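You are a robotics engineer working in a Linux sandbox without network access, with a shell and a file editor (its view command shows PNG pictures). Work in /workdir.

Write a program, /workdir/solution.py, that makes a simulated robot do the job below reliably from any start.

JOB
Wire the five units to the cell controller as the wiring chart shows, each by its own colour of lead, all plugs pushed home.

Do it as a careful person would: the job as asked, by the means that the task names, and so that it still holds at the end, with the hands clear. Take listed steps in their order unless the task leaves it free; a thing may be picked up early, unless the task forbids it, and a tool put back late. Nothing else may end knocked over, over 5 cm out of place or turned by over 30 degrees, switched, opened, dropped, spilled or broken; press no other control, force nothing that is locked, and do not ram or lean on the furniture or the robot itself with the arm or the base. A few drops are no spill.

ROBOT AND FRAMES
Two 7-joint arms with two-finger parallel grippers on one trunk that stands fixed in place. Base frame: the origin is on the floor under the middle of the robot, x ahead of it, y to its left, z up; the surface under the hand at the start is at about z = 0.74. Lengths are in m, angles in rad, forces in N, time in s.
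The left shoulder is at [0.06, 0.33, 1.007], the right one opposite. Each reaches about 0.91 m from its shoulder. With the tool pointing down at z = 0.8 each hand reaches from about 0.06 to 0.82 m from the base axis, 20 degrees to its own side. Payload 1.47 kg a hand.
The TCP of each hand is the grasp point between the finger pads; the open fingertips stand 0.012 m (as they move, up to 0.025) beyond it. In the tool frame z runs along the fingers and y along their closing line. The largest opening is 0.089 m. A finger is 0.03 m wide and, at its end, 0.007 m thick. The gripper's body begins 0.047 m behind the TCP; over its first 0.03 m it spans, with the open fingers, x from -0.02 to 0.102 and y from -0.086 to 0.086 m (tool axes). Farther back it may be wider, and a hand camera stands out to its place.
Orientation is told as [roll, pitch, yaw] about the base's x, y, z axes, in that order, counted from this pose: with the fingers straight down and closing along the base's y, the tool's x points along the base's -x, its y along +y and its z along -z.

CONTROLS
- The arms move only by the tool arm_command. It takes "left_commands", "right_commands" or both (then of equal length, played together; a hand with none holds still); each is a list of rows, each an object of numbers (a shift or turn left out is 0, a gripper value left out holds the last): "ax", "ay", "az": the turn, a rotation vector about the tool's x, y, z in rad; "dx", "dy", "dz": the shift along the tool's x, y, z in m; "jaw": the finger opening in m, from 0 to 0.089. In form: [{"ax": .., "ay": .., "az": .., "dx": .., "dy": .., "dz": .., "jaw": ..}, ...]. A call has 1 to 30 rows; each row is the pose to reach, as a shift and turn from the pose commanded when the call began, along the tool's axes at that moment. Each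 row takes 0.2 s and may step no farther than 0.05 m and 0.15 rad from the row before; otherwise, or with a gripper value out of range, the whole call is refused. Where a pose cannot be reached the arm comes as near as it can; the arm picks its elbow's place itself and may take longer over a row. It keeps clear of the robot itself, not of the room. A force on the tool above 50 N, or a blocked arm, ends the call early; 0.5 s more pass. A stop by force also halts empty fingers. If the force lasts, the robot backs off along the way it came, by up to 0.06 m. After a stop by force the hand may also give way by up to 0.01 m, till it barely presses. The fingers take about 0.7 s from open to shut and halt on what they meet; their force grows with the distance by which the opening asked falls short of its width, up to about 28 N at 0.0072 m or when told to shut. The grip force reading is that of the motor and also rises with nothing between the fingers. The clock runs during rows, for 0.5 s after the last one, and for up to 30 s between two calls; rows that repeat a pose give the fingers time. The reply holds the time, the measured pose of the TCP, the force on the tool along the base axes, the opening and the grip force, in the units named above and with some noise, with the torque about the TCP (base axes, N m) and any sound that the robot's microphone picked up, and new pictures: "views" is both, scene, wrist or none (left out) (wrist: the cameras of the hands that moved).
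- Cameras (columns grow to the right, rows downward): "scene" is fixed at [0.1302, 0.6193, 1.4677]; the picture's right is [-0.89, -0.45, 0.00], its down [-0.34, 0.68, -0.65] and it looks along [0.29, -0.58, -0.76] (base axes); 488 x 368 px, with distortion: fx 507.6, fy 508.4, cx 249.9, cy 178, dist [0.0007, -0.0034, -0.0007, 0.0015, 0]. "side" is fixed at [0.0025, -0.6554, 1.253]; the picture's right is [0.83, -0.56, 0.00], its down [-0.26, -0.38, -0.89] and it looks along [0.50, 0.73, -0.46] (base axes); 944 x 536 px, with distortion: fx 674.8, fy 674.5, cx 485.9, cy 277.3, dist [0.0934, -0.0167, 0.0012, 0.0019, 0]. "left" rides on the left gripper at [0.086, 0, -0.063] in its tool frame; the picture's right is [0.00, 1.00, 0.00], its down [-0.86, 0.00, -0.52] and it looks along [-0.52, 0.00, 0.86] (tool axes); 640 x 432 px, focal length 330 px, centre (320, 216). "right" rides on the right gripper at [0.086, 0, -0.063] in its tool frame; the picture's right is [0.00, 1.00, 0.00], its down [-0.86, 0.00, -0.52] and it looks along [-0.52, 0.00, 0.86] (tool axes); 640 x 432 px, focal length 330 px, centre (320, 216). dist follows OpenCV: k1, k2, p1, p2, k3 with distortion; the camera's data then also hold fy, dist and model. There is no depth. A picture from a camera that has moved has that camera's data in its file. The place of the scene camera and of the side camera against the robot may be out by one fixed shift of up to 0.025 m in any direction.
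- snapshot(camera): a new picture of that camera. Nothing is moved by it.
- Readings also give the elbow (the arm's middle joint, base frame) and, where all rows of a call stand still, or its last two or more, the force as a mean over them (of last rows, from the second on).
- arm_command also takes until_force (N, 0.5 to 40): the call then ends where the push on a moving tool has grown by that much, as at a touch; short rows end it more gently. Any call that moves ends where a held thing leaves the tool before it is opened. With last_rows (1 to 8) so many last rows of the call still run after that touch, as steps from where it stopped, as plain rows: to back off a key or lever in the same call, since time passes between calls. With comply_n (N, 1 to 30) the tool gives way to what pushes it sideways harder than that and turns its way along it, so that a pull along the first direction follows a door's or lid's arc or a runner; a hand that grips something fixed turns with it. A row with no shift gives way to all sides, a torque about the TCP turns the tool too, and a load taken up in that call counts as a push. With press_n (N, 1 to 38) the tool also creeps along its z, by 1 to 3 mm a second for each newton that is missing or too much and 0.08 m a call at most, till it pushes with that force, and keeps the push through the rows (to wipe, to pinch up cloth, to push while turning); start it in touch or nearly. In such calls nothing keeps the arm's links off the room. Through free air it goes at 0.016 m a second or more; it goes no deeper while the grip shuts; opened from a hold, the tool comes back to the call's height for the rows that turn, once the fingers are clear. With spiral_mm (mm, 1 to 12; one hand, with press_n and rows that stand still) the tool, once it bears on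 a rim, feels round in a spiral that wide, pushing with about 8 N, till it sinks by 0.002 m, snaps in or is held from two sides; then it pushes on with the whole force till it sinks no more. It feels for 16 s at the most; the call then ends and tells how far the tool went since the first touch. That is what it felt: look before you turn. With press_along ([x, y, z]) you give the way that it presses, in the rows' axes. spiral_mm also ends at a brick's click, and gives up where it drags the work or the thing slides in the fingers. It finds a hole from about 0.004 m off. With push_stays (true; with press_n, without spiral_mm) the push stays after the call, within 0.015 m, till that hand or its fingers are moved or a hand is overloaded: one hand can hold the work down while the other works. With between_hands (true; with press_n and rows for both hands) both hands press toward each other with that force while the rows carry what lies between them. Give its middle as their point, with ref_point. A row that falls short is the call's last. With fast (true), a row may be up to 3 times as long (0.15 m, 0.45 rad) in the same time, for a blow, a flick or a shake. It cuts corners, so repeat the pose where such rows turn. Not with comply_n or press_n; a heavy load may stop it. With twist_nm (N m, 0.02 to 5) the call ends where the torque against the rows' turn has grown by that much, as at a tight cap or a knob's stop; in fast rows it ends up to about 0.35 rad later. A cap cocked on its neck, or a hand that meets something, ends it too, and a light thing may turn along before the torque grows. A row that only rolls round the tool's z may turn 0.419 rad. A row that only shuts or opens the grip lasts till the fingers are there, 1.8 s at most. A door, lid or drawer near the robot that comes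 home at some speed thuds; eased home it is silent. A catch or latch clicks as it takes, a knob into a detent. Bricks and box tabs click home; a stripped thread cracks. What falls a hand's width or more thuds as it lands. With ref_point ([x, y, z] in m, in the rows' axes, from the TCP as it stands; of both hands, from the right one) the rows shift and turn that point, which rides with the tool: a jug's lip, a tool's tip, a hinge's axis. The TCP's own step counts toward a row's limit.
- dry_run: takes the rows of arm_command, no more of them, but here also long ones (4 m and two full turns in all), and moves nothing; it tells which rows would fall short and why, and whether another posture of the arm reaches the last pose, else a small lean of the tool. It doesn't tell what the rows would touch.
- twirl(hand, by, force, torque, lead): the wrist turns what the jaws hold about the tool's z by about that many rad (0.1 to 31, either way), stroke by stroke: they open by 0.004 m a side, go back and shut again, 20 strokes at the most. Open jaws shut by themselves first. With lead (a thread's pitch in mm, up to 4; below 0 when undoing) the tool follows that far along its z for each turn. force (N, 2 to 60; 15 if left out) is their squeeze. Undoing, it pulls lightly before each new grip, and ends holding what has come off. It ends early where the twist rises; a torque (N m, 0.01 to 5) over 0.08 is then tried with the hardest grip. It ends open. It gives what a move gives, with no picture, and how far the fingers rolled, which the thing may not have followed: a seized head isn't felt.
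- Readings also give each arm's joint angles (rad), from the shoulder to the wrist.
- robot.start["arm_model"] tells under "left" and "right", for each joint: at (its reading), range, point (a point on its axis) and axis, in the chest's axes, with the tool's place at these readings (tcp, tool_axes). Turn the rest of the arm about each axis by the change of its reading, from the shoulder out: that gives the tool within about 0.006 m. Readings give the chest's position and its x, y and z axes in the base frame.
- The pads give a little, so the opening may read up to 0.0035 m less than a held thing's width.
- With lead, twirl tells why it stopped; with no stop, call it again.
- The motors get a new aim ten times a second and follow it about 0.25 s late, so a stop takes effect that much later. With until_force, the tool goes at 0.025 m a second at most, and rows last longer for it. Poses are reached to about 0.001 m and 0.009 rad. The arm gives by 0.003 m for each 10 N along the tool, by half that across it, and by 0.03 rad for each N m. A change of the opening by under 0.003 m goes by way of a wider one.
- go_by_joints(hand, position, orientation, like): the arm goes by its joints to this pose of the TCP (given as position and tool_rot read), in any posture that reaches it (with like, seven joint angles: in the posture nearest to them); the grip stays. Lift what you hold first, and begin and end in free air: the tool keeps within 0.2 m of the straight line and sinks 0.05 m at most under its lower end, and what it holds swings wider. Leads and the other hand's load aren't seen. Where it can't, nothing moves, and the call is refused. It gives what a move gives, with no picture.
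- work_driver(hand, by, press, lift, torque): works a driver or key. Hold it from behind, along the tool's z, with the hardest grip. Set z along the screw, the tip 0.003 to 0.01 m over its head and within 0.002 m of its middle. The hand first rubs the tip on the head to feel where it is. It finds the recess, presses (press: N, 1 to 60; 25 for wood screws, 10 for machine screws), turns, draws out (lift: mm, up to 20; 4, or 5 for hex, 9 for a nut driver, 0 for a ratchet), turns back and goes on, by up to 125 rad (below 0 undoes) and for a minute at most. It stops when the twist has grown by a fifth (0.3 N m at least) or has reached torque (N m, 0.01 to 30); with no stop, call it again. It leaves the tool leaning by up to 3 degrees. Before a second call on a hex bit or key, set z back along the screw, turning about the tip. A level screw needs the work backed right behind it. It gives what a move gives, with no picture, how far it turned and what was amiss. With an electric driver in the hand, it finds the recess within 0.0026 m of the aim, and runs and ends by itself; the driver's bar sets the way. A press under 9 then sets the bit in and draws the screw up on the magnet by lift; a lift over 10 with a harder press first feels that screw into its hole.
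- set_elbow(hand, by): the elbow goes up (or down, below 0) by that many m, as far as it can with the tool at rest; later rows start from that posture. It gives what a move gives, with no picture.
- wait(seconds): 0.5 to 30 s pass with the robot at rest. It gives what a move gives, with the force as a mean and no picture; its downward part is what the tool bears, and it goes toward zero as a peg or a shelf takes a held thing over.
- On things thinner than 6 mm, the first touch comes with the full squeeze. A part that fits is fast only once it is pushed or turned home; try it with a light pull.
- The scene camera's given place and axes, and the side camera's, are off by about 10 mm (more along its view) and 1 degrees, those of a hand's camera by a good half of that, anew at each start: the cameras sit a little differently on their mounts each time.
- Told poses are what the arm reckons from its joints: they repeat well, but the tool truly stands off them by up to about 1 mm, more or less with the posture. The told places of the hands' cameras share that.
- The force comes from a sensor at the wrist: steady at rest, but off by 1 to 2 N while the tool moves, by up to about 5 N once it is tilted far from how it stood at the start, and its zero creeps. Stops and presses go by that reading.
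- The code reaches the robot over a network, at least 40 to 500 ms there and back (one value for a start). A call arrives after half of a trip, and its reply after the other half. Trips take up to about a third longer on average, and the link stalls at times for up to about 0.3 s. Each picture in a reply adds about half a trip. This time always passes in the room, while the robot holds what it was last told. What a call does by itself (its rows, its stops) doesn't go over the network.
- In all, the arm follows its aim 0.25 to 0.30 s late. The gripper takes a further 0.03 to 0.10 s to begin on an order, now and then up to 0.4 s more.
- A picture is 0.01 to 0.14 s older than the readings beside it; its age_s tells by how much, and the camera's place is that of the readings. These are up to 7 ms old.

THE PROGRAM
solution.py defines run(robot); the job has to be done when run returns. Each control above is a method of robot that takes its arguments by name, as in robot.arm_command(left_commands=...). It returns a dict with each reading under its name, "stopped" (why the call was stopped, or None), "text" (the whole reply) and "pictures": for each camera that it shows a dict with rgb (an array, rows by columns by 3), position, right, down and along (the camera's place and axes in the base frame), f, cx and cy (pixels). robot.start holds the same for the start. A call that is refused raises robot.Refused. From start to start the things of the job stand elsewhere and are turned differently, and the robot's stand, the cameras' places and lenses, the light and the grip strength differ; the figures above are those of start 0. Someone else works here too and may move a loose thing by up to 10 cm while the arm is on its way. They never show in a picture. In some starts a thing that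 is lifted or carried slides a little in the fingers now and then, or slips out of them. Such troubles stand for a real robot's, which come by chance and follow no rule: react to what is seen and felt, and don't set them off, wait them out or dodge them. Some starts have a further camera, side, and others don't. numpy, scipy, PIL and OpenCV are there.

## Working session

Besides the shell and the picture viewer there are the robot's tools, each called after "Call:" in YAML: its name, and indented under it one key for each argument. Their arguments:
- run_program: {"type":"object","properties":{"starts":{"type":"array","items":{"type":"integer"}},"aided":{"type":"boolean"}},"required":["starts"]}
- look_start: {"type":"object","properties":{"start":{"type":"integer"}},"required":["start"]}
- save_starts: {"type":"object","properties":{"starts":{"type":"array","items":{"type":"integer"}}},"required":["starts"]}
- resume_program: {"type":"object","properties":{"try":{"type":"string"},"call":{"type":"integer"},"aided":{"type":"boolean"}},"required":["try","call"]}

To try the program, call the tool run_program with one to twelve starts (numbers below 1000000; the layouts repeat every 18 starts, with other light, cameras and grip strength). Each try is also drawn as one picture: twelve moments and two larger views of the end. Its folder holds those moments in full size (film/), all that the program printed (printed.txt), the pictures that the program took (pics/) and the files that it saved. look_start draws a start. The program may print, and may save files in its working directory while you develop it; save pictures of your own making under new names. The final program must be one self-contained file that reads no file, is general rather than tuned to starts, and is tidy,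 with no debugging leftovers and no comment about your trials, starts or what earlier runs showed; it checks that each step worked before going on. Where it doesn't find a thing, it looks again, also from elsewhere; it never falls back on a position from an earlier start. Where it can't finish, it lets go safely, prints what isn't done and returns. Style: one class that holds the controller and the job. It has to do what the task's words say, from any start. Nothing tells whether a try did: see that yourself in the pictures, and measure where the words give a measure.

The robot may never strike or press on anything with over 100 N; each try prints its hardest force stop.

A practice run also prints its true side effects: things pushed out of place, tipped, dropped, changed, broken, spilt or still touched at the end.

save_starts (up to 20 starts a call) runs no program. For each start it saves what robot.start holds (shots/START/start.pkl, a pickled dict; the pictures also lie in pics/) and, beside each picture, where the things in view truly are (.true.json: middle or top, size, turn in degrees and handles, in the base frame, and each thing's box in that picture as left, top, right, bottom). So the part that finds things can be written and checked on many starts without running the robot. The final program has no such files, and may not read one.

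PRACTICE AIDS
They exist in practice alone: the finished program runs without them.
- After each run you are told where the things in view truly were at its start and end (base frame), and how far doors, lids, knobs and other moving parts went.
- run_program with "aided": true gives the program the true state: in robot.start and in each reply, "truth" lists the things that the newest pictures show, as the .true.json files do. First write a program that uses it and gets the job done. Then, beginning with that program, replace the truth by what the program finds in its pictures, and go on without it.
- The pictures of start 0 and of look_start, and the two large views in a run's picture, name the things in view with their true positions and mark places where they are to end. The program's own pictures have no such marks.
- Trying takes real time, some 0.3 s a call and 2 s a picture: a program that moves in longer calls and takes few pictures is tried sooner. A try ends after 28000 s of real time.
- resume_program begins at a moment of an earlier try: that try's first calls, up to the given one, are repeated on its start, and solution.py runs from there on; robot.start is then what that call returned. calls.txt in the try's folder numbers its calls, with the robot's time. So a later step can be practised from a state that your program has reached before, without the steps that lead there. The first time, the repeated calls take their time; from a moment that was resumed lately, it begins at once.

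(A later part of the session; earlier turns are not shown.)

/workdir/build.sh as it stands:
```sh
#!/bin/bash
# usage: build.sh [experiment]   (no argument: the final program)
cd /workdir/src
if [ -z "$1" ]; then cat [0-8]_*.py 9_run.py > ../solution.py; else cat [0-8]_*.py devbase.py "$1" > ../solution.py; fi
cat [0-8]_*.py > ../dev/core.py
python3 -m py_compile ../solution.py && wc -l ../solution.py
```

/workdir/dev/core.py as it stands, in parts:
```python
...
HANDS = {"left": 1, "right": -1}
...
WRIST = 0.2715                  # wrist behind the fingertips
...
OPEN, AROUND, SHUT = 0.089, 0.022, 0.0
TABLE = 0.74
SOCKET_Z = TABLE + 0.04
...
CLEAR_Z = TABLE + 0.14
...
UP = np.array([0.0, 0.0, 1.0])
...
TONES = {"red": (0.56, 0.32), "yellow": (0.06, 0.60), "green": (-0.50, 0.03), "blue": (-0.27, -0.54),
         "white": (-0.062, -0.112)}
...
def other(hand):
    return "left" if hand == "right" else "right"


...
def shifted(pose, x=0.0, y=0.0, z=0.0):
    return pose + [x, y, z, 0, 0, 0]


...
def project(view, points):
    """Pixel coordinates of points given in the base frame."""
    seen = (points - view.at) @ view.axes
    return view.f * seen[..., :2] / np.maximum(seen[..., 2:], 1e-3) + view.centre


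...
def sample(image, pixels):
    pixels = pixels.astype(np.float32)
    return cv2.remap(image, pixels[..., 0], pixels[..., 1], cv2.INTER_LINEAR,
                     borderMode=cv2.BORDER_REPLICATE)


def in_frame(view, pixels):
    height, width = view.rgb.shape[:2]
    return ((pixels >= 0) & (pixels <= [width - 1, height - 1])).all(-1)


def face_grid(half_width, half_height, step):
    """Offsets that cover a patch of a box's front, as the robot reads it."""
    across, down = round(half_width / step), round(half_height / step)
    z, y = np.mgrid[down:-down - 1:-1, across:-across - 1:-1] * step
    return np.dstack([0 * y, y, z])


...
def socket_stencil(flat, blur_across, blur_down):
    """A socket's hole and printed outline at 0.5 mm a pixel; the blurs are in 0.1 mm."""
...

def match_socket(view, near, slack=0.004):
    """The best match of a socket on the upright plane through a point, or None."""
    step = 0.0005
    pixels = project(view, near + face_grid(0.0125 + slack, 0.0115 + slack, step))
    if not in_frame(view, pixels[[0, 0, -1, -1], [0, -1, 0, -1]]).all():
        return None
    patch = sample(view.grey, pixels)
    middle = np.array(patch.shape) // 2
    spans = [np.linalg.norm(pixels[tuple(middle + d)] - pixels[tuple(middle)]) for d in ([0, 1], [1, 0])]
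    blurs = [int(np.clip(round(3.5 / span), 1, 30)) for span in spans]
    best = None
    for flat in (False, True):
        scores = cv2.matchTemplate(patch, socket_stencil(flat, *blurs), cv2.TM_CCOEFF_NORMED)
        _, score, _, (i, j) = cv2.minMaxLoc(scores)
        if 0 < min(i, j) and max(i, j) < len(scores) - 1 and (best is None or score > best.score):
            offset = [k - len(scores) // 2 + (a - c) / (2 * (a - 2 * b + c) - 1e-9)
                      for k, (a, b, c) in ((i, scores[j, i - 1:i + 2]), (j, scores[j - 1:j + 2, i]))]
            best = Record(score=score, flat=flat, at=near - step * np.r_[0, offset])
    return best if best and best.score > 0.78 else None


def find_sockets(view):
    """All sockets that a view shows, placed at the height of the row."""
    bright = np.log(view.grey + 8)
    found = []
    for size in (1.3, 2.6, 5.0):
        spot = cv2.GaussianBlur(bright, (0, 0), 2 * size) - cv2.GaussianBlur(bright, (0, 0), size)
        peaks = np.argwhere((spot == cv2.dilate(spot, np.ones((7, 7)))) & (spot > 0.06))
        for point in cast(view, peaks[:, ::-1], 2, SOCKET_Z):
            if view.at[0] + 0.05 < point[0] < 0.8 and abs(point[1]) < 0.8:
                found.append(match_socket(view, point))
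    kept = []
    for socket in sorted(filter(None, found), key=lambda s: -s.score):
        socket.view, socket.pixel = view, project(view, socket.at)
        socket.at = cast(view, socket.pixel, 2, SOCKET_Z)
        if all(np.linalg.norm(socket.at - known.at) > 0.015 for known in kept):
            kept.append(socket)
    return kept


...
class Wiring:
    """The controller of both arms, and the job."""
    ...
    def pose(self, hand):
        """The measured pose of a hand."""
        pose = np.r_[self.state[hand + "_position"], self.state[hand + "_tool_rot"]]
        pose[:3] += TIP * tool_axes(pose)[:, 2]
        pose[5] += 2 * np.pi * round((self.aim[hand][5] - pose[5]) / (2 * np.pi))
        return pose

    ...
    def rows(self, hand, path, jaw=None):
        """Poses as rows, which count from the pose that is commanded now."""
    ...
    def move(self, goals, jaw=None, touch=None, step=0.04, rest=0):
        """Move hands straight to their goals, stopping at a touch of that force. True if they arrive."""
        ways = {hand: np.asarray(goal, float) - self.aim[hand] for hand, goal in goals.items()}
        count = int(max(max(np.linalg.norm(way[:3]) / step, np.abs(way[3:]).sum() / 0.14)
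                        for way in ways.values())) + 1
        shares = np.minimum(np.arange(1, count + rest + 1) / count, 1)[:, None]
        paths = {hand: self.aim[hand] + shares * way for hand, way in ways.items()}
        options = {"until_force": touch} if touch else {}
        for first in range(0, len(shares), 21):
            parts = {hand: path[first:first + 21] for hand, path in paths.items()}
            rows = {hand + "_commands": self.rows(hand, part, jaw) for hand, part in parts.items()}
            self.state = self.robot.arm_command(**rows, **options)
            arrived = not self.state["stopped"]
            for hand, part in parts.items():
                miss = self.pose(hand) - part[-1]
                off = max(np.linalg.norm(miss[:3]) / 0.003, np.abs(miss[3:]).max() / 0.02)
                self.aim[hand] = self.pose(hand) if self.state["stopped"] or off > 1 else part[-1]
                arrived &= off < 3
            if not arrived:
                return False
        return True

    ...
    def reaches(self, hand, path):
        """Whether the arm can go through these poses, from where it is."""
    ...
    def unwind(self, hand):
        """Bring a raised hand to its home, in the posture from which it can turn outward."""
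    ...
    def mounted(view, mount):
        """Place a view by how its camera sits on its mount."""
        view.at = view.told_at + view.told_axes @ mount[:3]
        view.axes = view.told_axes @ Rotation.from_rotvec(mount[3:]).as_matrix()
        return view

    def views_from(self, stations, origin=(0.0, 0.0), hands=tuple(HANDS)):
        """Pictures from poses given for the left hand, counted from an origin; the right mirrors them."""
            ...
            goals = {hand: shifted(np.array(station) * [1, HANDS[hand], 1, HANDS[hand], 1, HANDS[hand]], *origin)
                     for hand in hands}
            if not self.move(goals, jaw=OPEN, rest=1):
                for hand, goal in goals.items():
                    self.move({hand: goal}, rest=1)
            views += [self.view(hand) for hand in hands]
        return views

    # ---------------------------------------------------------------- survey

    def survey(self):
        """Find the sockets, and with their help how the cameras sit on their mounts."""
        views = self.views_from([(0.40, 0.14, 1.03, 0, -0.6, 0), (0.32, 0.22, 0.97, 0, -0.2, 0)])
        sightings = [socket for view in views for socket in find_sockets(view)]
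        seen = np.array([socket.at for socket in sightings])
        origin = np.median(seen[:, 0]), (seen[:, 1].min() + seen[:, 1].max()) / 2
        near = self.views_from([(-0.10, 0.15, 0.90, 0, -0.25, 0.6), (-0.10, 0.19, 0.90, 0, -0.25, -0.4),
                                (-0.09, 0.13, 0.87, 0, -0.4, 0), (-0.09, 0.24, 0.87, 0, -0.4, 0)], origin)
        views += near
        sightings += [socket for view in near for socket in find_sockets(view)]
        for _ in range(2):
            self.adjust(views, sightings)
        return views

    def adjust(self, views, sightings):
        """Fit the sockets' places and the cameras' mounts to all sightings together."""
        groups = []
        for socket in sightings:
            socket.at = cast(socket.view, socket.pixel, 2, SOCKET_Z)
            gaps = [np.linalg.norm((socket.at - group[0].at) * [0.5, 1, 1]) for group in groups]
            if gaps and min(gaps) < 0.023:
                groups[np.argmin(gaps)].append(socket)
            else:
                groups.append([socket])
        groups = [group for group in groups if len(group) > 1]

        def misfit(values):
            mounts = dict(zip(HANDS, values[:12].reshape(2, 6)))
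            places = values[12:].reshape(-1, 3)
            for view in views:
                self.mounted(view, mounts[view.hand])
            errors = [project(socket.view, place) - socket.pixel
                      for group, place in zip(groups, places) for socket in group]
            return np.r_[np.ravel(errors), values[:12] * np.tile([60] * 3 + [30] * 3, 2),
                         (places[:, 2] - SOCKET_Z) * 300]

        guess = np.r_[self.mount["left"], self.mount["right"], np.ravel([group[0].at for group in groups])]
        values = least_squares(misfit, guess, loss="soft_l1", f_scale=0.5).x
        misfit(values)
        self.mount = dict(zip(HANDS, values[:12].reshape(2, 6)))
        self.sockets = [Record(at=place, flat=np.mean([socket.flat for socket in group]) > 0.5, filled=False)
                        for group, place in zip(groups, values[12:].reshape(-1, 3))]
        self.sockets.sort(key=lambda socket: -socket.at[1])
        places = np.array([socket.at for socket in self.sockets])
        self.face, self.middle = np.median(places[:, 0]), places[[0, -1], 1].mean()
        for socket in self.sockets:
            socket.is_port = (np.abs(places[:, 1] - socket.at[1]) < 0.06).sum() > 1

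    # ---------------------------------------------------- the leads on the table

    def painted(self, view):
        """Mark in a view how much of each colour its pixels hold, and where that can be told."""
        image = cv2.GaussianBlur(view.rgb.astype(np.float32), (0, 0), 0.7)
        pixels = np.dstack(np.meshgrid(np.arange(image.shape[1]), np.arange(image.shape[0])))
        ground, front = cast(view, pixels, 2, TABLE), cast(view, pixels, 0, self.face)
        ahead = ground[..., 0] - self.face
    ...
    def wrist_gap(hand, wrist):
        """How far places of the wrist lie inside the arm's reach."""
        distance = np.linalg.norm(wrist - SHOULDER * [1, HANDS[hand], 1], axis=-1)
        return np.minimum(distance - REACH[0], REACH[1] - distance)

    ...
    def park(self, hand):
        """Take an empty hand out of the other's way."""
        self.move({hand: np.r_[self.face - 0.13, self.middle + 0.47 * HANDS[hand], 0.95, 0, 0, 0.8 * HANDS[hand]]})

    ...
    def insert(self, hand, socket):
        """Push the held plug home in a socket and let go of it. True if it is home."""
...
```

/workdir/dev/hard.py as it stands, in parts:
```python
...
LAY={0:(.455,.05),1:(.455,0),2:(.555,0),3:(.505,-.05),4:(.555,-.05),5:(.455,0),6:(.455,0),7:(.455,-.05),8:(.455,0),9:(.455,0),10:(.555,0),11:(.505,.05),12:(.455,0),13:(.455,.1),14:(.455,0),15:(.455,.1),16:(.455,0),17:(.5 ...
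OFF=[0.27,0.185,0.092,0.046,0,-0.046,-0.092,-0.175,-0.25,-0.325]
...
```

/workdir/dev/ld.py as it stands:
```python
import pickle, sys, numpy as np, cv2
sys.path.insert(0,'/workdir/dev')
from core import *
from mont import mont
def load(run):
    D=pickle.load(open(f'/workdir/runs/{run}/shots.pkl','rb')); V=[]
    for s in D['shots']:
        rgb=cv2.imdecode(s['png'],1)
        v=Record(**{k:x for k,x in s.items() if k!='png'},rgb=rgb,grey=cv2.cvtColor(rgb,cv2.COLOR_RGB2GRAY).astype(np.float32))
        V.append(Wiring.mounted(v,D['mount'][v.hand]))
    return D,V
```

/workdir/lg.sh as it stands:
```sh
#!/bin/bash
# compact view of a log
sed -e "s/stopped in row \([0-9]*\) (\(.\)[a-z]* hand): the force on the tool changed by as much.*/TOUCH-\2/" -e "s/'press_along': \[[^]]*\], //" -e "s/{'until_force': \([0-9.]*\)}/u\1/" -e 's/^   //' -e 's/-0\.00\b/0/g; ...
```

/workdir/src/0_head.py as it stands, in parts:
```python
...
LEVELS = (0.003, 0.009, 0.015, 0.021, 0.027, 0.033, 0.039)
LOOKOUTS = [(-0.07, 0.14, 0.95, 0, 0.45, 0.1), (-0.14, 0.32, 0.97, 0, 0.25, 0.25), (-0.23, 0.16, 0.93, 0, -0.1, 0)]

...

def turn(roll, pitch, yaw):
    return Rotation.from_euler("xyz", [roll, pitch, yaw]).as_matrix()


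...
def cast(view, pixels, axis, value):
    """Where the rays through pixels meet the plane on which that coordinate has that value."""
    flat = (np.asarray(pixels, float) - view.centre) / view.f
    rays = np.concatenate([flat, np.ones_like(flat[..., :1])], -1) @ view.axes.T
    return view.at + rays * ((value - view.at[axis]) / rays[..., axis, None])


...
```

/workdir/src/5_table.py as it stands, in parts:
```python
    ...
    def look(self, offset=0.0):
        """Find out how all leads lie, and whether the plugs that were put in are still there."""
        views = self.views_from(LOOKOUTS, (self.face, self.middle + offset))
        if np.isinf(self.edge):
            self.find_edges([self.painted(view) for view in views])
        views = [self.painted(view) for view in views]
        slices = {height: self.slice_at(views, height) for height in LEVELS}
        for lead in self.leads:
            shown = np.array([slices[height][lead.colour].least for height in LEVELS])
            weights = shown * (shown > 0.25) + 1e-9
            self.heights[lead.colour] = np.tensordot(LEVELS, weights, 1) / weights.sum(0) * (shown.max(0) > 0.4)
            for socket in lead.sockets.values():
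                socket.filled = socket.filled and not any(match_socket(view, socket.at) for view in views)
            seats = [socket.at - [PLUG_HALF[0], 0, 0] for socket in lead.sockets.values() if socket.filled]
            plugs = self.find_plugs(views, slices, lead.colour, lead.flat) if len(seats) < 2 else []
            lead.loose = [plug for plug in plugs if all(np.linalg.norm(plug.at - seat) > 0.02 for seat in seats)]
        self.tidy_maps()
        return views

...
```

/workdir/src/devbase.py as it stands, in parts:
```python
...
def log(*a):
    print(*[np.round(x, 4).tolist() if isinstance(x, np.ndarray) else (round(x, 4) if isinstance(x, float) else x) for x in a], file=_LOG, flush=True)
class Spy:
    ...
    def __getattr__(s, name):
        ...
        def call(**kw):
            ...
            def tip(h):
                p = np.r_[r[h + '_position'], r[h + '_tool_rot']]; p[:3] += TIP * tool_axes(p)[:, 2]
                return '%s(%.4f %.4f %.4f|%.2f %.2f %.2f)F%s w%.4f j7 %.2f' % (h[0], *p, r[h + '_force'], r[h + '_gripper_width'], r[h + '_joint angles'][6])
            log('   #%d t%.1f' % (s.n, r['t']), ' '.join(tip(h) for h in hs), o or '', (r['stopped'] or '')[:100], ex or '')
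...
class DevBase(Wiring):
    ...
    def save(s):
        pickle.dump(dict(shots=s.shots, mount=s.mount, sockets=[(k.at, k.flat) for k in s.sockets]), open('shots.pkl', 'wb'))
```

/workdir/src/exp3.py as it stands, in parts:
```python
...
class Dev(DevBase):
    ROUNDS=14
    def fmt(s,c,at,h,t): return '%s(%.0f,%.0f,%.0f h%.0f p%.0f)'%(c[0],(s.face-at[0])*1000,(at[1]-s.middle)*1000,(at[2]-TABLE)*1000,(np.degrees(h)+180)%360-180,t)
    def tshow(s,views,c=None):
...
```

View /workdir/tmp/a.png

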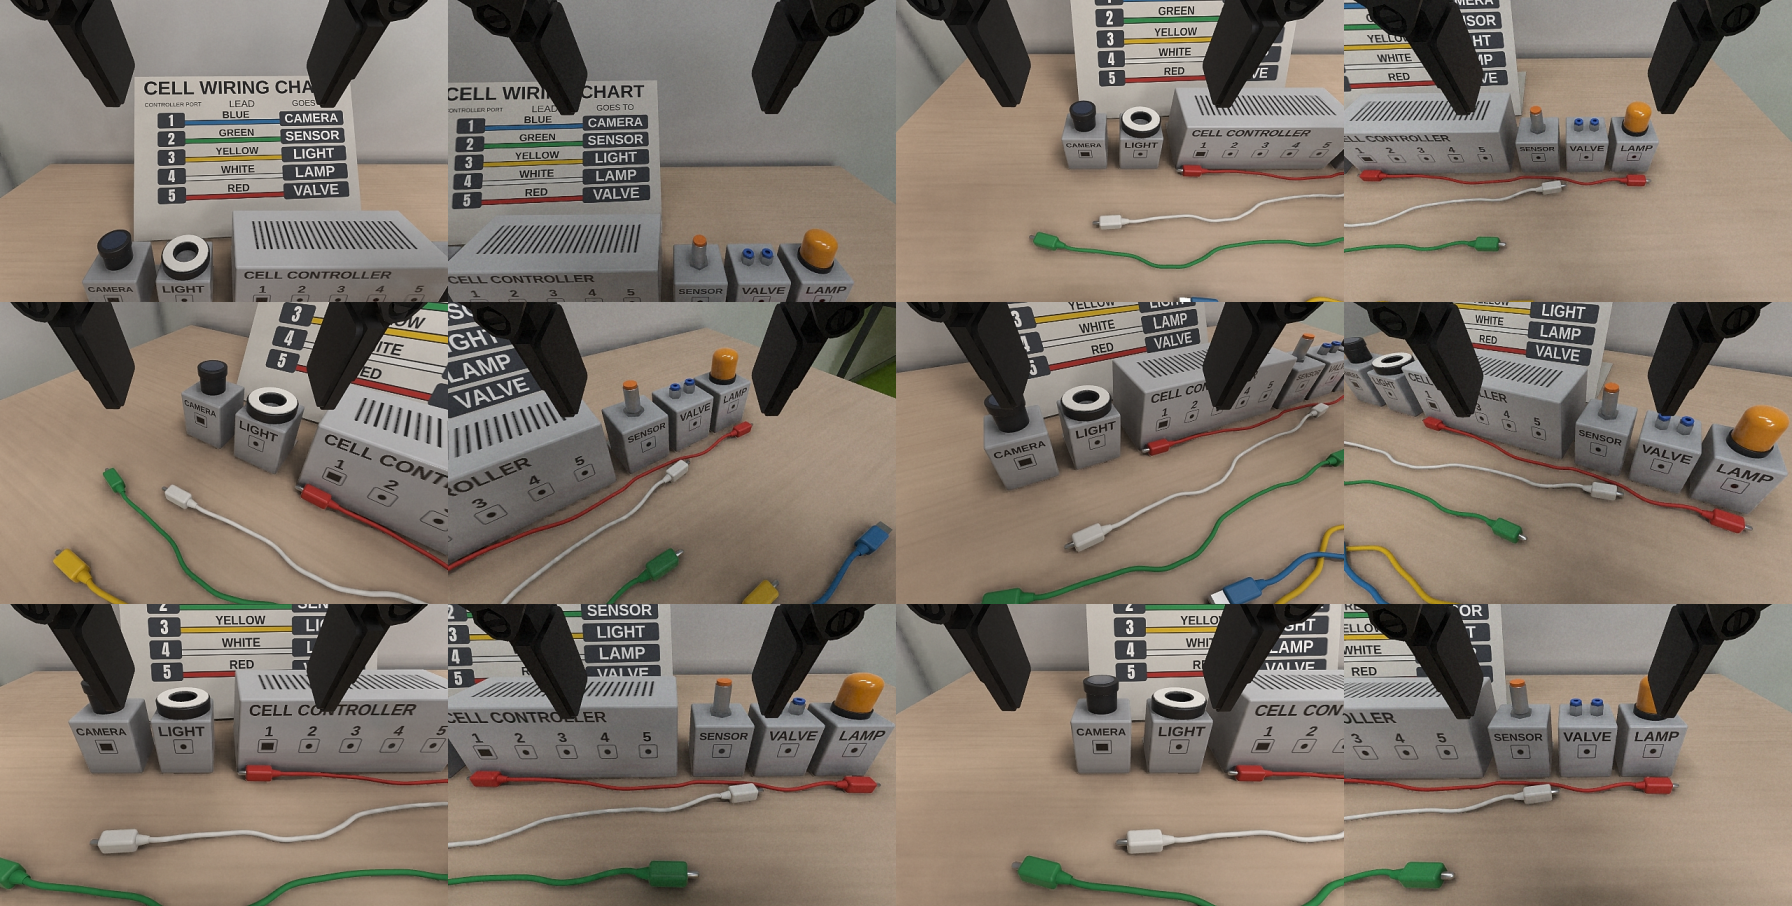

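```bash
cd /workdir && cat > dev/sv.py <<'E'
import sys,time,glob,os; sys.path.insert(0,'/workdir/dev')
from ld import *
import core
from hard import LAY,OFF
runs=sys.argv[1:] or sorted(os.path.basename(os.path.dirname(p)) for p in glob.glob('/workdir/runs/0*/shots.pkl') if int(os.path.basename(os.path.dirname(p))[:3])>=8)
for r in runs:
    D,V=load(r); V=[v for v in V if v.tag=='survey']; s=int(r.split('start')[1])%18
    w=Wiring.__new__(Wiring); w.mount={h:np.zeros(6) for h in HANDS}; w.sockets=[]
    for v in V: Wiring.mounted(v,np.zeros(6))
    it=iter([V[:4],V[4:12],V[4:12],V[4:12]]); w.views_from=lambda *a,**k:next(it)
    t=time.time(); w.survey()
    T=np.array([[LAY[s][0],LAY[s][1]+o,0.78] for o in OFF]); P=np.array([k.at for k in w.sockets])
    print(r,len(P),'%.1fs'%(time.time()-t),'err',(np.abs(P-T).max(0)*1000).round(1) if len(P)==10 else P.round(3).tolist(),'mean',((P-T).mean(0)*1000).round(1) if len(P)==10 else '',''.join(str(int(k.flat)) for k in w.sockets),[(np.round(m[:3]*1000).astype(int).tolist(),np.degrees(m[3:]).round(1).tolist()) for m in w.mount.values()])
E
python3 - <<'E'
import re
p='/workdir/src/0_head.py'; s=open(p).read()
old=s[s.index('def match_socket'):s.index('def find_sockets')]
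new='''def match_socket(view, near, scale=1.0):
    """The best match of a socket on the upright plane through a point, or None."""
    step = 0.0005
    pixels = project(view, near + scale * face_grid(0.0165, 0.0155, step))
    if not in_frame(view, pixels[[0, 0, -1, -1], [0, -1, 0, -1]]).all():
        return None
    patch = sample(view.grey, pixels)
    middle = np.array(patch.shape) // 2
    spans = [np.linalg.norm(pixels[tuple(middle + d)] - pixels[tuple(middle)]) for d in ([0, 1], [1, 0])]
    blurs = [int(np.clip(round(3.5 / span), 1, 30)) for span in spans]
    best = None
    for flat in (False, True):
        scores = cv2.matchTemplate(patch, socket_stencil(flat, *blurs), cv2.TM_CCOEFF_NORMED)
        _, score, _, (i, j) = cv2.minMaxLoc(scores)
        if 0 < min(i, j) and max(i, j) < len(scores) - 1 and (best is None or score > best.score):
            offset = [k - len(scores) // 2 + (a - c) / (2 * (a - 2 * b + c) - 1e-9)
                      for k, (a, b, c) in ((i, scores[j, i - 1:i + 2]), (j, scores[j - 1:j + 2, i]))]
            best = Record(score=score, flat=flat, at=near - scale * step * np.r_[0, offset])
    return best if best and best.score > 0.78 else None


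'''
s=s.replace(old,new)
s=s.replace("found.append(match_socket(view, point))","found += [match_socket(view, point, scale) for scale in scales]")
s=s.replace("def find_sockets(view):","def find_sockets(view, scales=(0.88, 0.94, 1.0, 1.06, 1.13)):")
open(p,'w').write(s)
open('/workdir/src/3_survey.py','w').write('''    # ---------------------------------------------------------------- survey

    def survey(self):
        """Find the sockets, and with their help how the cameras sit on their mounts."""
        views = self.views_from(OVERVIEWS)
        for offset in (0.0, 0.03, -0.03):
            self.adjust(views)
            views += self.views_from(CLOSE_UPS, (self.face, self.middle + offset))
            for hand in HANDS:
                self.adjust([view for view in views if view.hand == hand])
            self.adjust(views)
            if len(self.sockets) == 2 * len(TONES):
                return views
        raise Stuck(f"{len(self.sockets)} sockets were found")

    def adjust(self, views):
        """Fit the sockets' places and the cameras' mounts to all sightings together."""
        groups = []
        for socket in [socket for view in views for socket in find_sockets(view)]:
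            gaps = [np.linalg.norm((socket.at - np.mean([seen.at for seen in group], 0)) * [0.5, 1, 1])
                    for group in groups]
            if gaps and min(gaps) < 0.02:
                groups[np.argmin(gaps)].append(socket)
            else:
                groups.append([socket])
        groups = [group for group in groups if len(group) > 1]

        def misfit(values):
            mounts = dict(zip(HANDS, values[:12].reshape(2, 6)))
            places = values[12:].reshape(-1, 3)
            for view in views:
                self.mounted(view, mounts[view.hand])
            errors = [project(socket.view, place) - socket.pixel
                      for group, place in zip(groups, places) for socket in group]
            return np.r_[np.ravel(errors), values[:12] * np.tile([60] * 3 + [30] * 3, 2),
                         (places[:, 2] - SOCKET_Z) * 300]

        guess = np.r_[self.mount["left"], self.mount["right"], np.ravel([group[0].at for group in groups])]
        values = least_squares(misfit, guess, loss="soft_l1", f_scale=0.5).x
        misfit(values)
        self.mount.update({view.hand: values[:12].reshape(2, 6)[list(HANDS).index(view.hand)] for view in views})
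        self.sockets = [Record(at=place, flat=np.mean([socket.flat for socket in group]) > 0.5, filled=False)
                        for group, place in zip(groups, values[12:].reshape(-1, 3))]
        self.sockets.sort(key=lambda socket: -socket.at[1])
        places = np.array([socket.at for socket in self.sockets])
        self.face, self.middle = np.median(places[:, 0]), places[[0, -1], 1].mean()
        for socket in self.sockets:
            socket.is_port = (np.abs(places[:, 1] - socket.at[1]) < 0.06).sum() > 1

''')
E
cat > dev/fs.py <<'E'
import sys,time,glob,os; sys.path.insert(0,'/workdir/dev')
from ld import *
from hard import LAY,OFF
for r in sys.argv[1:]:
  D,V=load(r); s=int(r.split('start')[1])%18; t=time.time(); out=[]
  for v in V[:12]:
    Wiring.mounted(v,np.zeros(6)); S=find_sockets(v)
    out.append('%s%d:%s'%(v.hand[0],len(S),','.join('%d'%(100*k.score) for k in sorted(S,key=lambda k:k.score)[:1])))
    bad=[k.at.round(3).tolist() for k in S if abs(k.at[0]-LAY[s][0])>0.03]
    if bad: out.append('BAD%s'%bad)
  print(r,'%.1f'%(time.time()-t),' '.join(out))
E
./build.sh exp3.py; python3 dev/fs.py 011_start14 011_start0 011_start7 011_start10 011_start11 011_start12 008_start4 008_start15
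```

```text
999 ../solution.py
011_start14 67.8 l0: r0: l7:80 r8:79 l4:86 r6:83 l8:85 r8:84 l6:87 r8:81 l4:87 r6:83
011_start0 71.5 l0: r0: l7:84 r6:88 l5:86 r5:87 l8:87 r9:89 l7:89 r7:87 l4:89 r4:92
011_start7 48.7 l0: r0: l5:92 r8:90 l5:94 r5:93 l8:91 r9:80 l7:96 r7:93 l4:94 r4:93
011_start10 48.6 l8:80 r10:78 l7:81 r8:88 l5:82 r5:91 l9:79 r7:92 l7:85 r7:92 l5:85 r5:86
011_start11 52.5 l8:88 r8:92 l8:81 r9:78 BAD[[0.542, -0.14, 0.78], [0.54, -0.096, 0.78]] l5:91 r5:91 l9:88 r9:90 l7:91 r7:89 l5:92 r4:96
011_start12 55.0 l0: r0: l6:90 r7:80 l5:91 r4:85 l9:89 r9:85 l7:91 r6:83 l4:93 r4:86
008_start4 53.2 l7:81 r9:90 l7:84 r9:90 l5:85 r4:90 l8:78 r9:88 l7:87 r7:88 l5:85 r4:92
008_start15 53.6 l0: r0: l9:80 BAD[[0.421, 0.362, 0.78]] r5:87 l5:94 r5:90 l7:91 r8:89 l7:93 r7:92 l5:93 r4:92
```

```bash
cd /workdir && python3 - <<'E'
p='/workdir/src/0_head.py'; s=open(p).read()
old=s[s.index('def match_socket'):]
new='''def match_socket(view, near, scale=1.0):
    """The best match of a socket on the upright plane through a point."""
    step = 0.0005
    best = Record(score=0.0)
    pixels = project(view, near + scale * face_grid(0.0165, 0.0155, step))
    if not in_frame(view, pixels[[0, 0, -1, -1], [0, -1, 0, -1]]).all():
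        return best
    patch = sample(view.grey, pixels)
    middle = np.array(patch.shape) // 2
    spans = [np.linalg.norm(pixels[tuple(middle + d)] - pixels[tuple(middle)]) for d in ([0, 1], [1, 0])]
    blurs = [int(np.clip(round(3.5 / span), 1, 30)) for span in spans]
    for flat in (False, True):
        scores = cv2.matchTemplate(patch, socket_stencil(flat, *blurs), cv2.TM_CCOEFF_NORMED)
        _, score, _, (i, j) = cv2.minMaxLoc(scores)
        if 0 < min(i, j) and max(i, j) < len(scores) - 1 and score > best.score:
            offset = [k - len(scores) // 2 + (a - c) / (2 * (a - 2 * b + c) - 1e-9)
                      for k, (a, b, c) in ((i, scores[j, i - 1:i + 2]), (j, scores[j - 1:j + 2, i]))]
            best = Record(score=score, flat=flat, view=view,
                          pixel=project(view, near - scale * step * np.r_[0, offset]))
    return best


def find_sockets(view):
    """All sockets that a view shows."""
    bright = np.log(view.grey + 8)
    found = []
    for size in (1.3, 2.6, 5.0):
        spot = cv2.GaussianBlur(bright, (0, 0), 2 * size) - cv2.GaussianBlur(bright, (0, 0), size)
        peaks = np.argwhere((spot == cv2.dilate(spot, np.ones((7, 7)))) & (spot > 0.06))
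        for point in cast(view, peaks[:, ::-1], 2, SOCKET_Z):
            if view.at[0] + 0.05 < point[0] < 0.8 and abs(point[1]) < 0.8 and match_socket(view, point).score > 0.55:
                found += [match_socket(view, point, scale) for scale in (0.88, 0.94, 1.0, 1.06, 1.13)]
    kept = []
    for socket in sorted(found, key=lambda socket: -socket.score):
        if socket.score > 0.8 and all(np.linalg.norm(socket.pixel - known.pixel) > 10 for known in kept):
            kept.append(socket)
    return kept


'''
s=s.replace(old,new)
s=s.replace('''LOOKOUTS = [''','''
# Poses from which the left hand's camera looks; all but the first count from the middle of the boxes' front.
OVERVIEWS = [(0.40, 0.14, 1.03, 0, -0.6, 0), (0.32, 0.22, 0.97, 0, -0.2, 0)]
CLOSE_UPS = [(-0.10, 0.15, 0.90, 0, -0.25, 0.6), (-0.10, 0.19, 0.90, 0, -0.25, -0.4),
             (-0.09, 0.13, 0.87, 0, -0.4, 0), (-0.09, 0.24, 0.87, 0, -0.4, 0)]
LOOKOUTS = [''')
s=s.replace('''def turn(roll''','''class Stuck(Exception):
    """The job cannot be carried on."""


def turn(roll''',1)
open(p,'w').write(s)
open('/workdir/src/3_survey.py','w').write('''    # ---------------------------------------------------------------- survey

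    def survey(self):
        """Find the sockets, and with their help how the cameras sit on their mounts."""
        views = self.views_from(OVERVIEWS)
        sightings = [socket for view in views for socket in find_sockets(view)]
        for offset in (0.0, 0.03, -0.03):
            seen = np.array([cast(socket.view, socket.pixel, 2, SOCKET_Z) for socket in sightings])
            if len(seen) < 3:
                near = self.views_from(OVERVIEWS, (offset - 0.04, offset))
            else:
                near = self.views_from(CLOSE_UPS, (np.median(seen[:, 0]), np.mean([min(seen[:, 1]), max(seen[:, 1])]) + offset))
            views += near
            sightings += [socket for view in near for socket in find_sockets(view)]
            for hands in (["left"], ["right"], HANDS):
                self.adjust(views, [socket for socket in sightings if socket.view.hand in hands])
            if len(self.sockets) == 2 * len(TONES):
                places = np.array([socket.at for socket in self.sockets])
                self.face, self.middle = np.median(places[:, 0]), places[[0, -1], 1].mean()
                for socket in self.sockets:
                    socket.is_port = (np.abs(places[:, 1] - socket.at[1]) < 0.06).sum() > 1
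                return views
        raise Stuck(f"{len(self.sockets)} sockets were found")

    def adjust(self, views, sightings):
        """Fit the sockets' places and the cameras' mounts to all sightings together."""
        groups = []
        for socket in sightings:
            socket.at = cast(socket.view, socket.pixel, 2, SOCKET_Z)
            gaps = [np.linalg.norm((socket.at - np.mean([seen.at for seen in group], 0)) * [0.4, 1, 1])
                    for group in groups]
            if gaps and min(gaps) < 0.022:
                groups[np.argmin(gaps)].append(socket)
            else:
                groups.append([socket])
        groups = sorted((group for group in groups if len(group) > 1), key=lambda group: -group[0].at[1])
        hands = sorted({socket.view.hand for socket in sightings})

        def misfit(values):
            mounts, places = values[:6 * len(hands)].reshape(-1, 6), values[6 * len(hands):].reshape(-1, 3)
            self.mount.update(zip(hands, mounts))
            for view in views:
                self.mounted(view, self.mount[view.hand])
            self.sockets = [Record(at=place, flat=np.mean([socket.flat for socket in group]) > 0.5, filled=False)
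                            for group, place in zip(groups, places)]
            errors = [project(socket.view, place) - socket.pixel
                      for group, place in zip(groups, places) for socket in group]
            return np.r_[np.ravel(errors), np.ravel(mounts * [60, 60, 60, 30, 30, 30]), (places[:, 2] - SOCKET_Z) * 300]

        if groups:
            guess = np.r_[np.ravel([self.mount[hand] for hand in hands]), np.ravel([group[0].at for group in groups])]
            misfit(least_squares(misfit, guess, loss="soft_l1", f_scale=0.5).x)

''')
p='/workdir/src/5_table.py'; s=open(p).read()
s=s.replace("not any(match_socket(view, socket.at) for view in views)","all(match_socket(view, socket.at).score < 0.8 for view in views)")
open(p,'w').write(s)
E
./build.sh exp3.py; python3 dev/sv.py
```

```text
1011 ../solution.py
008_start11 10 12.7s err [0.6 1.2 0.4] mean [ 0.3 -0.9  0.2] 1010000000 [([2, -1, -7], [-0.1, -0.2, -0.1]), ([1, -3, 0], [0.7, 0.1, 0.7])]
008_start15 10 16.5s err [1.7 1.8 0.5] mean [0.6 1.3 0.3] 1010000000 [([8, 4, -7], [-0.1, -0.1, 0.2]), ([-3, 0, 5], [0.0, 0.8, -0.1])]
008_start4 10 16.7s err [0.7 1.2 0.5] mean [0.1 0.7 0.4] 1010000000 [([0, 0, -4], [-0.7, -0.1, 0.1]), ([2, -1, 11], [-0.4, -0.8, -0.8])]
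008_start7 10 12.9s err [0.6 0.4 0.4] mean [0.4 0.  0. ] 1010000000 [([-5, 3, 10], [-0.1, -0.0, 0.2]), ([2, 0, -1], [-0.1, -0.4, 0.5])]
009_start15 10 12.2s err [1.4 1.5 0.6] mean [1.  1.1 0.2] 1010000000 [([7, 5, -7], [-0.0, -0.0, 0.3]), ([-3, 0, 5], [0.1, 0.7, -0.0])]
009_start7 10 14.0s err [0.6 0.4 0.4] mean [ 0.5 -0.1  0.2] 1010000000 [([-5, 3, 10], [-0.1, -0.0, 0.1]), ([1, 0, -1], [-0.1, -0.2, 0.6])]
011_start0 10 13.2s err [1.8 0.9 0.5] mean [-0.4  0.3  0.2] 1010000000 [([-3, 2, 5], [0.1, 0.9, 0.1]), ([-4, -2, 1], [-0.5, -0.3, 0.2])]
011_start10 10 11.7s err [1.6 0.5 0.7] mean [-0.4  0.1 -0.2] 1010000000 [([0, -1, -2], [0.2, -0.3, 0.0]), ([-1, 2, -7], [0.3, -0.6, 0.5])]
011_start11 10 10.8s err [0.5 1.2 0.4] mean [ 0.2 -0.8  0.2] 1010000000 [([2, -1, -7], [-0.1, -0.1, -0.0]), ([2, -3, 0], [0.7, 0.1, 0.7])]
011_start12 10 13.0s err [1.5 0.7 0.3] mean [-0.   0.4 -0.1] 1010000000 [([6, -5, 0], [-0.4, -0.1, -0.1]), ([3, -2, 10], [-0.4, -0.1, -0.5])]
011_start14 10 13.5s err [1.6 1.3 0.3] mean [-0.7 -0.7 -0.1] 1010000000 [([-2, 1, -5], [-0.4, -0.2, -0.2]), ([-1, 5, -12], [-0.3, -0.1, 0.3])]
011_start7 10 15.0s err [0.5 0.5 0.3] mean [ 0.3 -0.   0.1] 1010000000 [([-5, 3, 10], [-0.1, -0.0, 0.2]), ([2, 0, -1], [-0.1, -0.4, 0.5])]
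```

```bash
cd /workdir && cat > src/exp4.py <<'E'
MAP={'blue':(0,2),'green':(3,7),'yellow':(1,4),'white':(5,9),'red':(6,8)}
exec(open('/dev/null').read())
class Dev(DevBase):
    def fmt(s,c,at,h,t): return '%s(%.0f,%.0f,%.0f h%.0f p%.0f)'%(c[0],(s.face-at[0])*1000,(at[1]-s.middle)*1000,(at[2]-TABLE)*1000,(np.degrees(h)+180)%360-180,t)
    def tshow(s,views,c=None):
        L=[]
        for v in views:
            for t in v.truth or []:
                if 'plug' in t['name'] and c in(None,t['name'].split()[0]) and all(q['name']!=t['name'] or np.linalg.norm(np.subtract(q['centre'],t['centre']))>0.008 for q in L): L.append(t)
        if L: log('  TRUTH',' '.join(s.fmt(t['name'],t['centre'],np.radians(t['yaw']+90),t['tilt']-90) for t in sorted(L,key=lambda t:(t['name'],-t['centre'][1]))))
    def look(s,*a):
        s.tag='look'; V=super().look(*a); s.tshow(V)
        log('  FOUND',' '.join(s.fmt(p.colour,p.at,p.heading,np.degrees(p.pitch))+'%.2f'%p.match for l in sorted(s.leads,key=lambda l:l.colour) for p in sorted(l.loose,key=lambda p:-p.at[1])))
        return V
    def nudge(s,hand,plug,D,force):
        x=min(plug.at[0],s.face-0.023)
        p=np.array([x,plug.at[1],plug.at[2]+0.0075,0,0,0])
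        s.move({hand:np.r_[x-0.01,p[1],CLEAR_Z,0,0,0]},jaw=SHUT)
        s.move({hand:shifted(p,z=0.07)})
        s.move({hand:shifted(p,z=0.008)},touch=8)
        s.move({hand:shifted(p,z=-0.005)},touch=2.5,step=0.004)
        d=D-(s.face-plug.at[0]); a=s.aim[hand]
        path=list(np.linspace(a,shifted(a,-d-0.012),8))+list(np.linspace(shifted(a,-d-0.012),shifted(a,-d),3))
        s.state=s.robot.arm_command(**{hand+'_commands':s.rows(hand,path)},press_n=force)
        s.aim[hand]=s.pose(hand)
        s.move({hand:np.r_[s.aim[hand][:2],CLEAR_Z,0,0,0]})
    def stall(s):
        log(s.robot.start['arm_model']['right'])
        for x,y in [(0.241,0.247),(0.21,0.23),(0.225,0.3),(0.215,0.42)]:
            s.views_from(LOOKOUTS[2:],(0.455,-0.07),hands=())  if 0 else None
            s.move({h:np.array([0.225,0.2*k,0.93,0,-0.1,0]) for h,k in HANDS.items()})
            G={h:np.array([x,y*k,0.745,0,0,1.6*k]) for h,k in HANDS.items()}
            s.move({h:shifted(g,z=0.135) for h,g in G.items()},jaw=AROUND)
            s.move({h:shifted(g,z=0.085) for h,g in G.items()})
            for h,g in G.items():
                log('  TRY',h,x,y,s.wrist_gap(h,g[:3]+WRIST*UP)+0.19,s.reaches(h,[g]))
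                for z,t in((0.038,None),(0.016,8),(0,5),(0,None)):
                    ok=s.move({h:shifted(g,z=z)},touch=t)
                    log('     ',ok,s.state[h+'_joint angles'],s.state[h+'_elbow'],'' if ok else s.state['text'][:300].replace('\n',' | '))
                s.move({h:shifted(g,z=0.135)})
    def run(s):
        for hand in HANDS: s.unwind(hand)
        s.tag='survey'; s.survey()
        s.leads=[Record(colour=c,sockets=dict(zip(HANDS,[s.sockets[k] for k in ks])),flat=c=='blue',loose=[],setbacks=0) for c,ks in MAP.items()]
        done=[]
        for k in range(4):
            s.look()
            P=[p for l in s.leads for p in l.loose[:2] if s.face-p.at[0]<0.045]
            if not P: break
            p=max(P,key=lambda p:s.face-p.at[0])
            h='left' if p.at[1]>s.middle else 'right'
            log('== nudge',s.fmt(p.colour,p.at,p.heading,0)); s.park(other(h)); s.nudge(h,p,0.062,(5,3,8,5)[k])
        s.look()
        if s.face>0.53 and s.middle<-0.05: s.stall()
def run(robot):
    d = Dev(robot)
    try: d.run()
    except Exception:
        import traceback; log(traceback.format_exc()); print('CRASH')
    finally: d.save()
E
sed -i '/^exec(open/d' src/exp4.py; ./build.sh exp4.py
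```

```text
1025 ../solution.py
```

Call:
run_program:
  starts: [4,14]
  aided: true

```text
start 4: the program ran to its end; ended at 271 s after 153 calls; force stops 0; side effects: none; picture: runs/012_start4/film.png
truly, at the start (base frame, m): blue lead middle [0.324, -0.003, 0.743]; blue plug middle [0.331, 0.214, 0.747], turned -2.0 degrees; blue plug middle [0.317, -0.219, 0.747], turned 178.0 degrees; yellow lead middle [0.364, -0.012, 0.743]; yellow plug middle [0.368, 0.203, 0.747], turned -1.0 degrees; yellow plug middle [0.36, -0.226, 0.747], turned 179.0 degrees; green lead middle [0.53, 0.087, 0.743]; green plug middle [0.522, 0.302, 0.747], turned 2.0 degrees; green plug middle [0.539, -0.127, 0.747], turned -178.0 degrees; red lead middle [0.486, -0.132, 0.743]; red plug middle [0.419, 0.072, 0.747], turned 23.0 degrees; red plug middle [0.53, -0.342, 0.747], turned -170.0 degrees; white lead middle [0.488, -0.018, 0.743]; white plug middle [0.439, 0.191, 0.747], turned 14.0 degrees; white plug middle [0.542, -0.226, 0.747], turned -166.0 degrees; wiring chart middle [0.822, 0.072, 0.873], turned -86.0 degrees
truly, at the end (base frame, m): blue lead middle [0.324, -0.003, 0.743]; blue plug middle [0.331, 0.214, 0.747], turned -2.0 degrees; blue plug middle [0.317, -0.219, 0.747], turned 178.0 degrees; yellow lead middle [0.364, -0.012, 0.743]; yellow plug middle [0.368, 0.203, 0.747], turned -1.0 degrees; yellow plug middle [0.36, -0.226, 0.747], turned 179.0 degrees; green lead middle [0.527, 0.087, 0.743]; green plug middle [0.508, 0.301, 0.747], turned 9.0 degrees; green plug middle [0.534, -0.128, 0.747], turned -179.0 degrees; red lead middle [0.485, -0.133, 0.743]; red plug middle [0.42, 0.07, 0.747], turned 23.0 degrees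; red plug middle [0.506, -0.344, 0.747], turned 179.0 degrees; white lead middle [0.488, -0.018, 0.743]; white plug middle [0.439, 0.191, 0.747], turned 14.0 degrees; white plug middle [0.542, -0.226, 0.747], turned -166.0 degrees

start 14: the program ran to its end; ended at 183 s after 93 calls; force stops 2, the hardest at 50 N; side effects: none; picture: runs/012_start14/film.png
truly, at the start (base frame, m): blue lead middle [0.244, -0.087, 0.745]; blue plug middle [0.262, 0.128, 0.748], turned -5.0 degrees; blue plug middle [0.232, -0.303, 0.747], turned 177.0 degrees; yellow lead middle [0.254, 0.046, 0.743]; yellow plug middle [0.248, 0.26, 0.747], turned 2.0 degrees; yellow plug middle [0.261, -0.168, 0.747], turned -179.0 degrees; green lead middle [0.323, 0.099, 0.743]; green plug middle [0.333, 0.311, 0.747], turned -14.0 degrees; green plug middle [0.333, -0.115, 0.747], turned 178.0 degrees; red lead middle [0.44, -0.115, 0.743]; red plug middle [0.447, 0.1, 0.747], turned -2.0 degrees; red plug middle [0.433, -0.329, 0.747], turned 178.0 degrees; white lead middle [0.385, 0.017, 0.743]; white plug middle [0.359, 0.23, 0.747], turned 3.0 degrees; white plug middle [0.421, -0.195, 0.747], turned -170.0 degrees; wiring chart middle [0.69, 0.092, 0.873], turned -86.0 degrees
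truly, at the end (base frame, m): blue lead middle [0.244, -0.087, 0.745]; blue plug middle [0.262, 0.128, 0.748], turned -5.0 degrees; blue plug middle [0.232, -0.303, 0.747], turned 177.0 degrees; yellow lead middle [0.254, 0.046, 0.743]; yellow plug middle [0.248, 0.26, 0.747], turned 2.0 degrees; yellow plug middle [0.261, -0.168, 0.747], turned -179.0 degrees; green lead middle [0.323, 0.099, 0.743]; green plug middle [0.333, 0.311, 0.747], turned -14.0 degrees; green plug middle [0.333, -0.115, 0.747], turned 178.0 degrees; red lead middle [0.43, -0.114, 0.743]; red plug middle [0.447, 0.1, 0.747], turned -2.0 degrees; red plug middle [0.398, -0.326, 0.747], turned 170.0 degrees; white lead middle [0.383, 0.017, 0.743]; white plug middle [0.359, 0.23, 0.747], turned 3.0 degrees; white plug middle [0.409, -0.195, 0.747], turned -174.0 degrees
```

```bash
cd /workdir && ./lg.sh runs/012_start4/log.txt 200 | awk '/== nudge/{p=1} p' | grep -v FOUND | grep -v "w0.088" | awk '/TRY/{exit} {print}' | cut -c1-230 | head -60
```

```text
== nudge g(33,378,7 h91 p0)
#31 t60.0 l(.5115 .3019 .8800|0 0 0)F[.4,-.1,-.1] w0.0000 j7 -2.52   
#32 t61.2 l(.5217 .3009 .8250|0 0 0)F[.1,-.3,-.2] w0.0000 j7 -2.48   
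#33 t64.5 l(.5218 .3014 .7633|0 0 0)F[.3,.0,-.2] w0.0000 j7 -2.40 u8  
#34 t66.2 l(.5213 .3015 .7548|0 0 0)F[.0,-.1,.3] w0.0000 j7 -2.40 u2.5 TOUCH-l
#35 t69.2 l(.4925 .3012 .7545|0 0 0)F[-2.7,.7,5.7] w0.0000 j7 -2.37 {'press_n': 5}  
#36 t71.0 l(.4935 .3015 .8780|0 0 0)F[.3,.1,-.2] w0.0000 j7 -2.50   
  TRUTH b(224,291,7 h88 p0) b(238,-142,7 h-92 p0) g(47,377,7 h99 p0) g(16,-50,7 h-88 p0) r(136,149,7 h113 p0) r(25,-265,7 h-80 p0) w(116,268,7 h104 p0) w(13,-149,7 h-76 p0) y(187,280,7 h89 p0) y(195,-
== nudge r(24,-264,7 h-78 p0)
#47 t91.7 r(.5209 -.3410 .8809|0 0 .01)F[.0,.3,-.1] w0.0000 j7 -3.02   
#48 t93.0 r(.5302 -.3410 .8255|0 0 .01)F[.1,.3,.3] w0.0000 j7 -2.84   
#49 t96.3 r(.5306 -.3406 .7638|0 0 .01)F[.0,.0,-.2] w0.0000 j7 -2.73 u8  
#50 t98.0 r(.5309 -.3412 .7549|0 0 .01)F[-.1,.2,.7] w0.0000 j7 -2.71 u2.5 TOUCH-r
#51 t101.0 r(.4934 -.3416 .7512|0 -.01 .01)F[.0,.4,.4] w0.0000 j7 -2.70 {'press_n': 3}  
#52 t102.6 r(.4933 -.3417 .8800|0 0 0)F[-.2,.0,.1] w0.0000 j7 -2.81   
  TRUTH b(224,291,7 h88 p0) b(238,-142,7 h-92 p0) g(47,377,7 h99 p0) g(16,-50,7 h-88 p0) r(136,149,7 h113 p0) r(36,-266,7 h-86 p0) w(116,268,7 h104 p0) w(13,-149,7 h-76 p0) y(187,280,7 h89 p0) y(195,-
== nudge r(36,-265,7 h-85 p0)
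#63 t124.5 r(.5093 -.3409 .8801|0 0 0)F[.3,.4,.4] w0.0000 j7 -2.82   
#64 t126.5 r(.5199 -.3417 .8258|0 0 0)F[.3,.5,.9] w0.0000 j7 -2.75   
#65 t129.9 r(.5196 -.3416 .7635|0 0 0)F[.1,.6,.3] w0.0000 j7 -2.64 u8  
#66 t131.6 r(.5197 -.3413 .7548|0 0 0)F[-.1,.3,1.3] w0.0000 j7 -2.62 u2.5 TOUCH-r
#67 t134.6 r(.4926 -.3409 .7545|0 0 0)F[-5.9,.4,12.0] w0.0000 j7 -2.62 {'press_n': 8}  
#68 t136.2 r(.4934 -.3421 .8767|0 -.01 0)F[-.2,.6,.5] w0.0000 j7 -2.79   
  TRUTH b(224,291,7 h88 p0) b(238,-142,7 h-92 p0) g(47,377,7 h99 p0) g(16,-50,7 h-88 p0) r(136,149,7 h113 p0) r(49,-266,7 h-91 p0) w(116,268,7 h104 p0) w(13,-149,7 h-76 p0) y(187,280,7 h89 p0) y(195,-
== nudge g(15,-50,7 h-87 p0)
#79 t155.6 r(.5226 -.1266 .8793|0 0 0)F[-.3,.5,-.1] w0.0000 j7 -2.94   
#80 t156.8 r(.5329 -.1263 .8238|0 0 0)F[-.2,.1,.4] w0.0000 j7 -3.01   
#81 t160.1 r(.5321 -.1262 .7626|0 0 0)F[.0,.3,.2] w0.0000 j7 -3.01 u8  
#82 t161.8 r(.5326 -.1265 .7555|0 0 0)F[.0,.6,.2] w0.0000 j7 -2.98 u2.5 TOUCH-r
#83 t164.8 r(.4853 -.1259 .7445|0 0 0)F[-1.5,.5,3.3] w0.0000 j7 -2.92 {'press_n': 5}  
#84 t166.6 r(.4859 -.1266 .8785|0 0 0)F[-.1,.0,.1] w0.0000 j7 -2.74   
  TRUTH b(224,291,7 h88 p0) b(238,-142,7 h-92 p0) g(47,378,7 h99 p0) g(21,-51,7 h-89 p0) r(135,147,7 h113 p0) r(49,-267,7 h-91 p0) w(116,268,7 h104 p0) w(13,-149,7 h-76 p0) y(187,280,7 h89 p0) y(195,-
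{'at': [1.10602,-.65747,-.43441,2.12197,-.25936,1.62752,-2.40297],'range': [[-3.05433,3.05433],[-2.02458,2.05949],[-3.05433,3.05433],[-.05236,3.15905],[-3.05433,3.05433],[-1.65806,3.10669],[-3.05433,3
#95 t185.5 l(.2422 .2467 .8801|0 0 1.60)F[.5,-.1,-.2] w0.0216 j7 -.68 r(.2417 -.2476 .8801|-.01 0 -1.60)F[.2,.5,.0] w0.0216 j7 -1.21   
#96 t186.7 l(.2408 .2462 .8300|0 0 1.60)F[.4,.1,-.4] w0.0216 j7 -.67 r(.2414 -.2476 .8303|-.01 0 -1.60)F[-.1,.6,.3] w0.0216 j7 -1.21   
#97 dry every row is in reach
```

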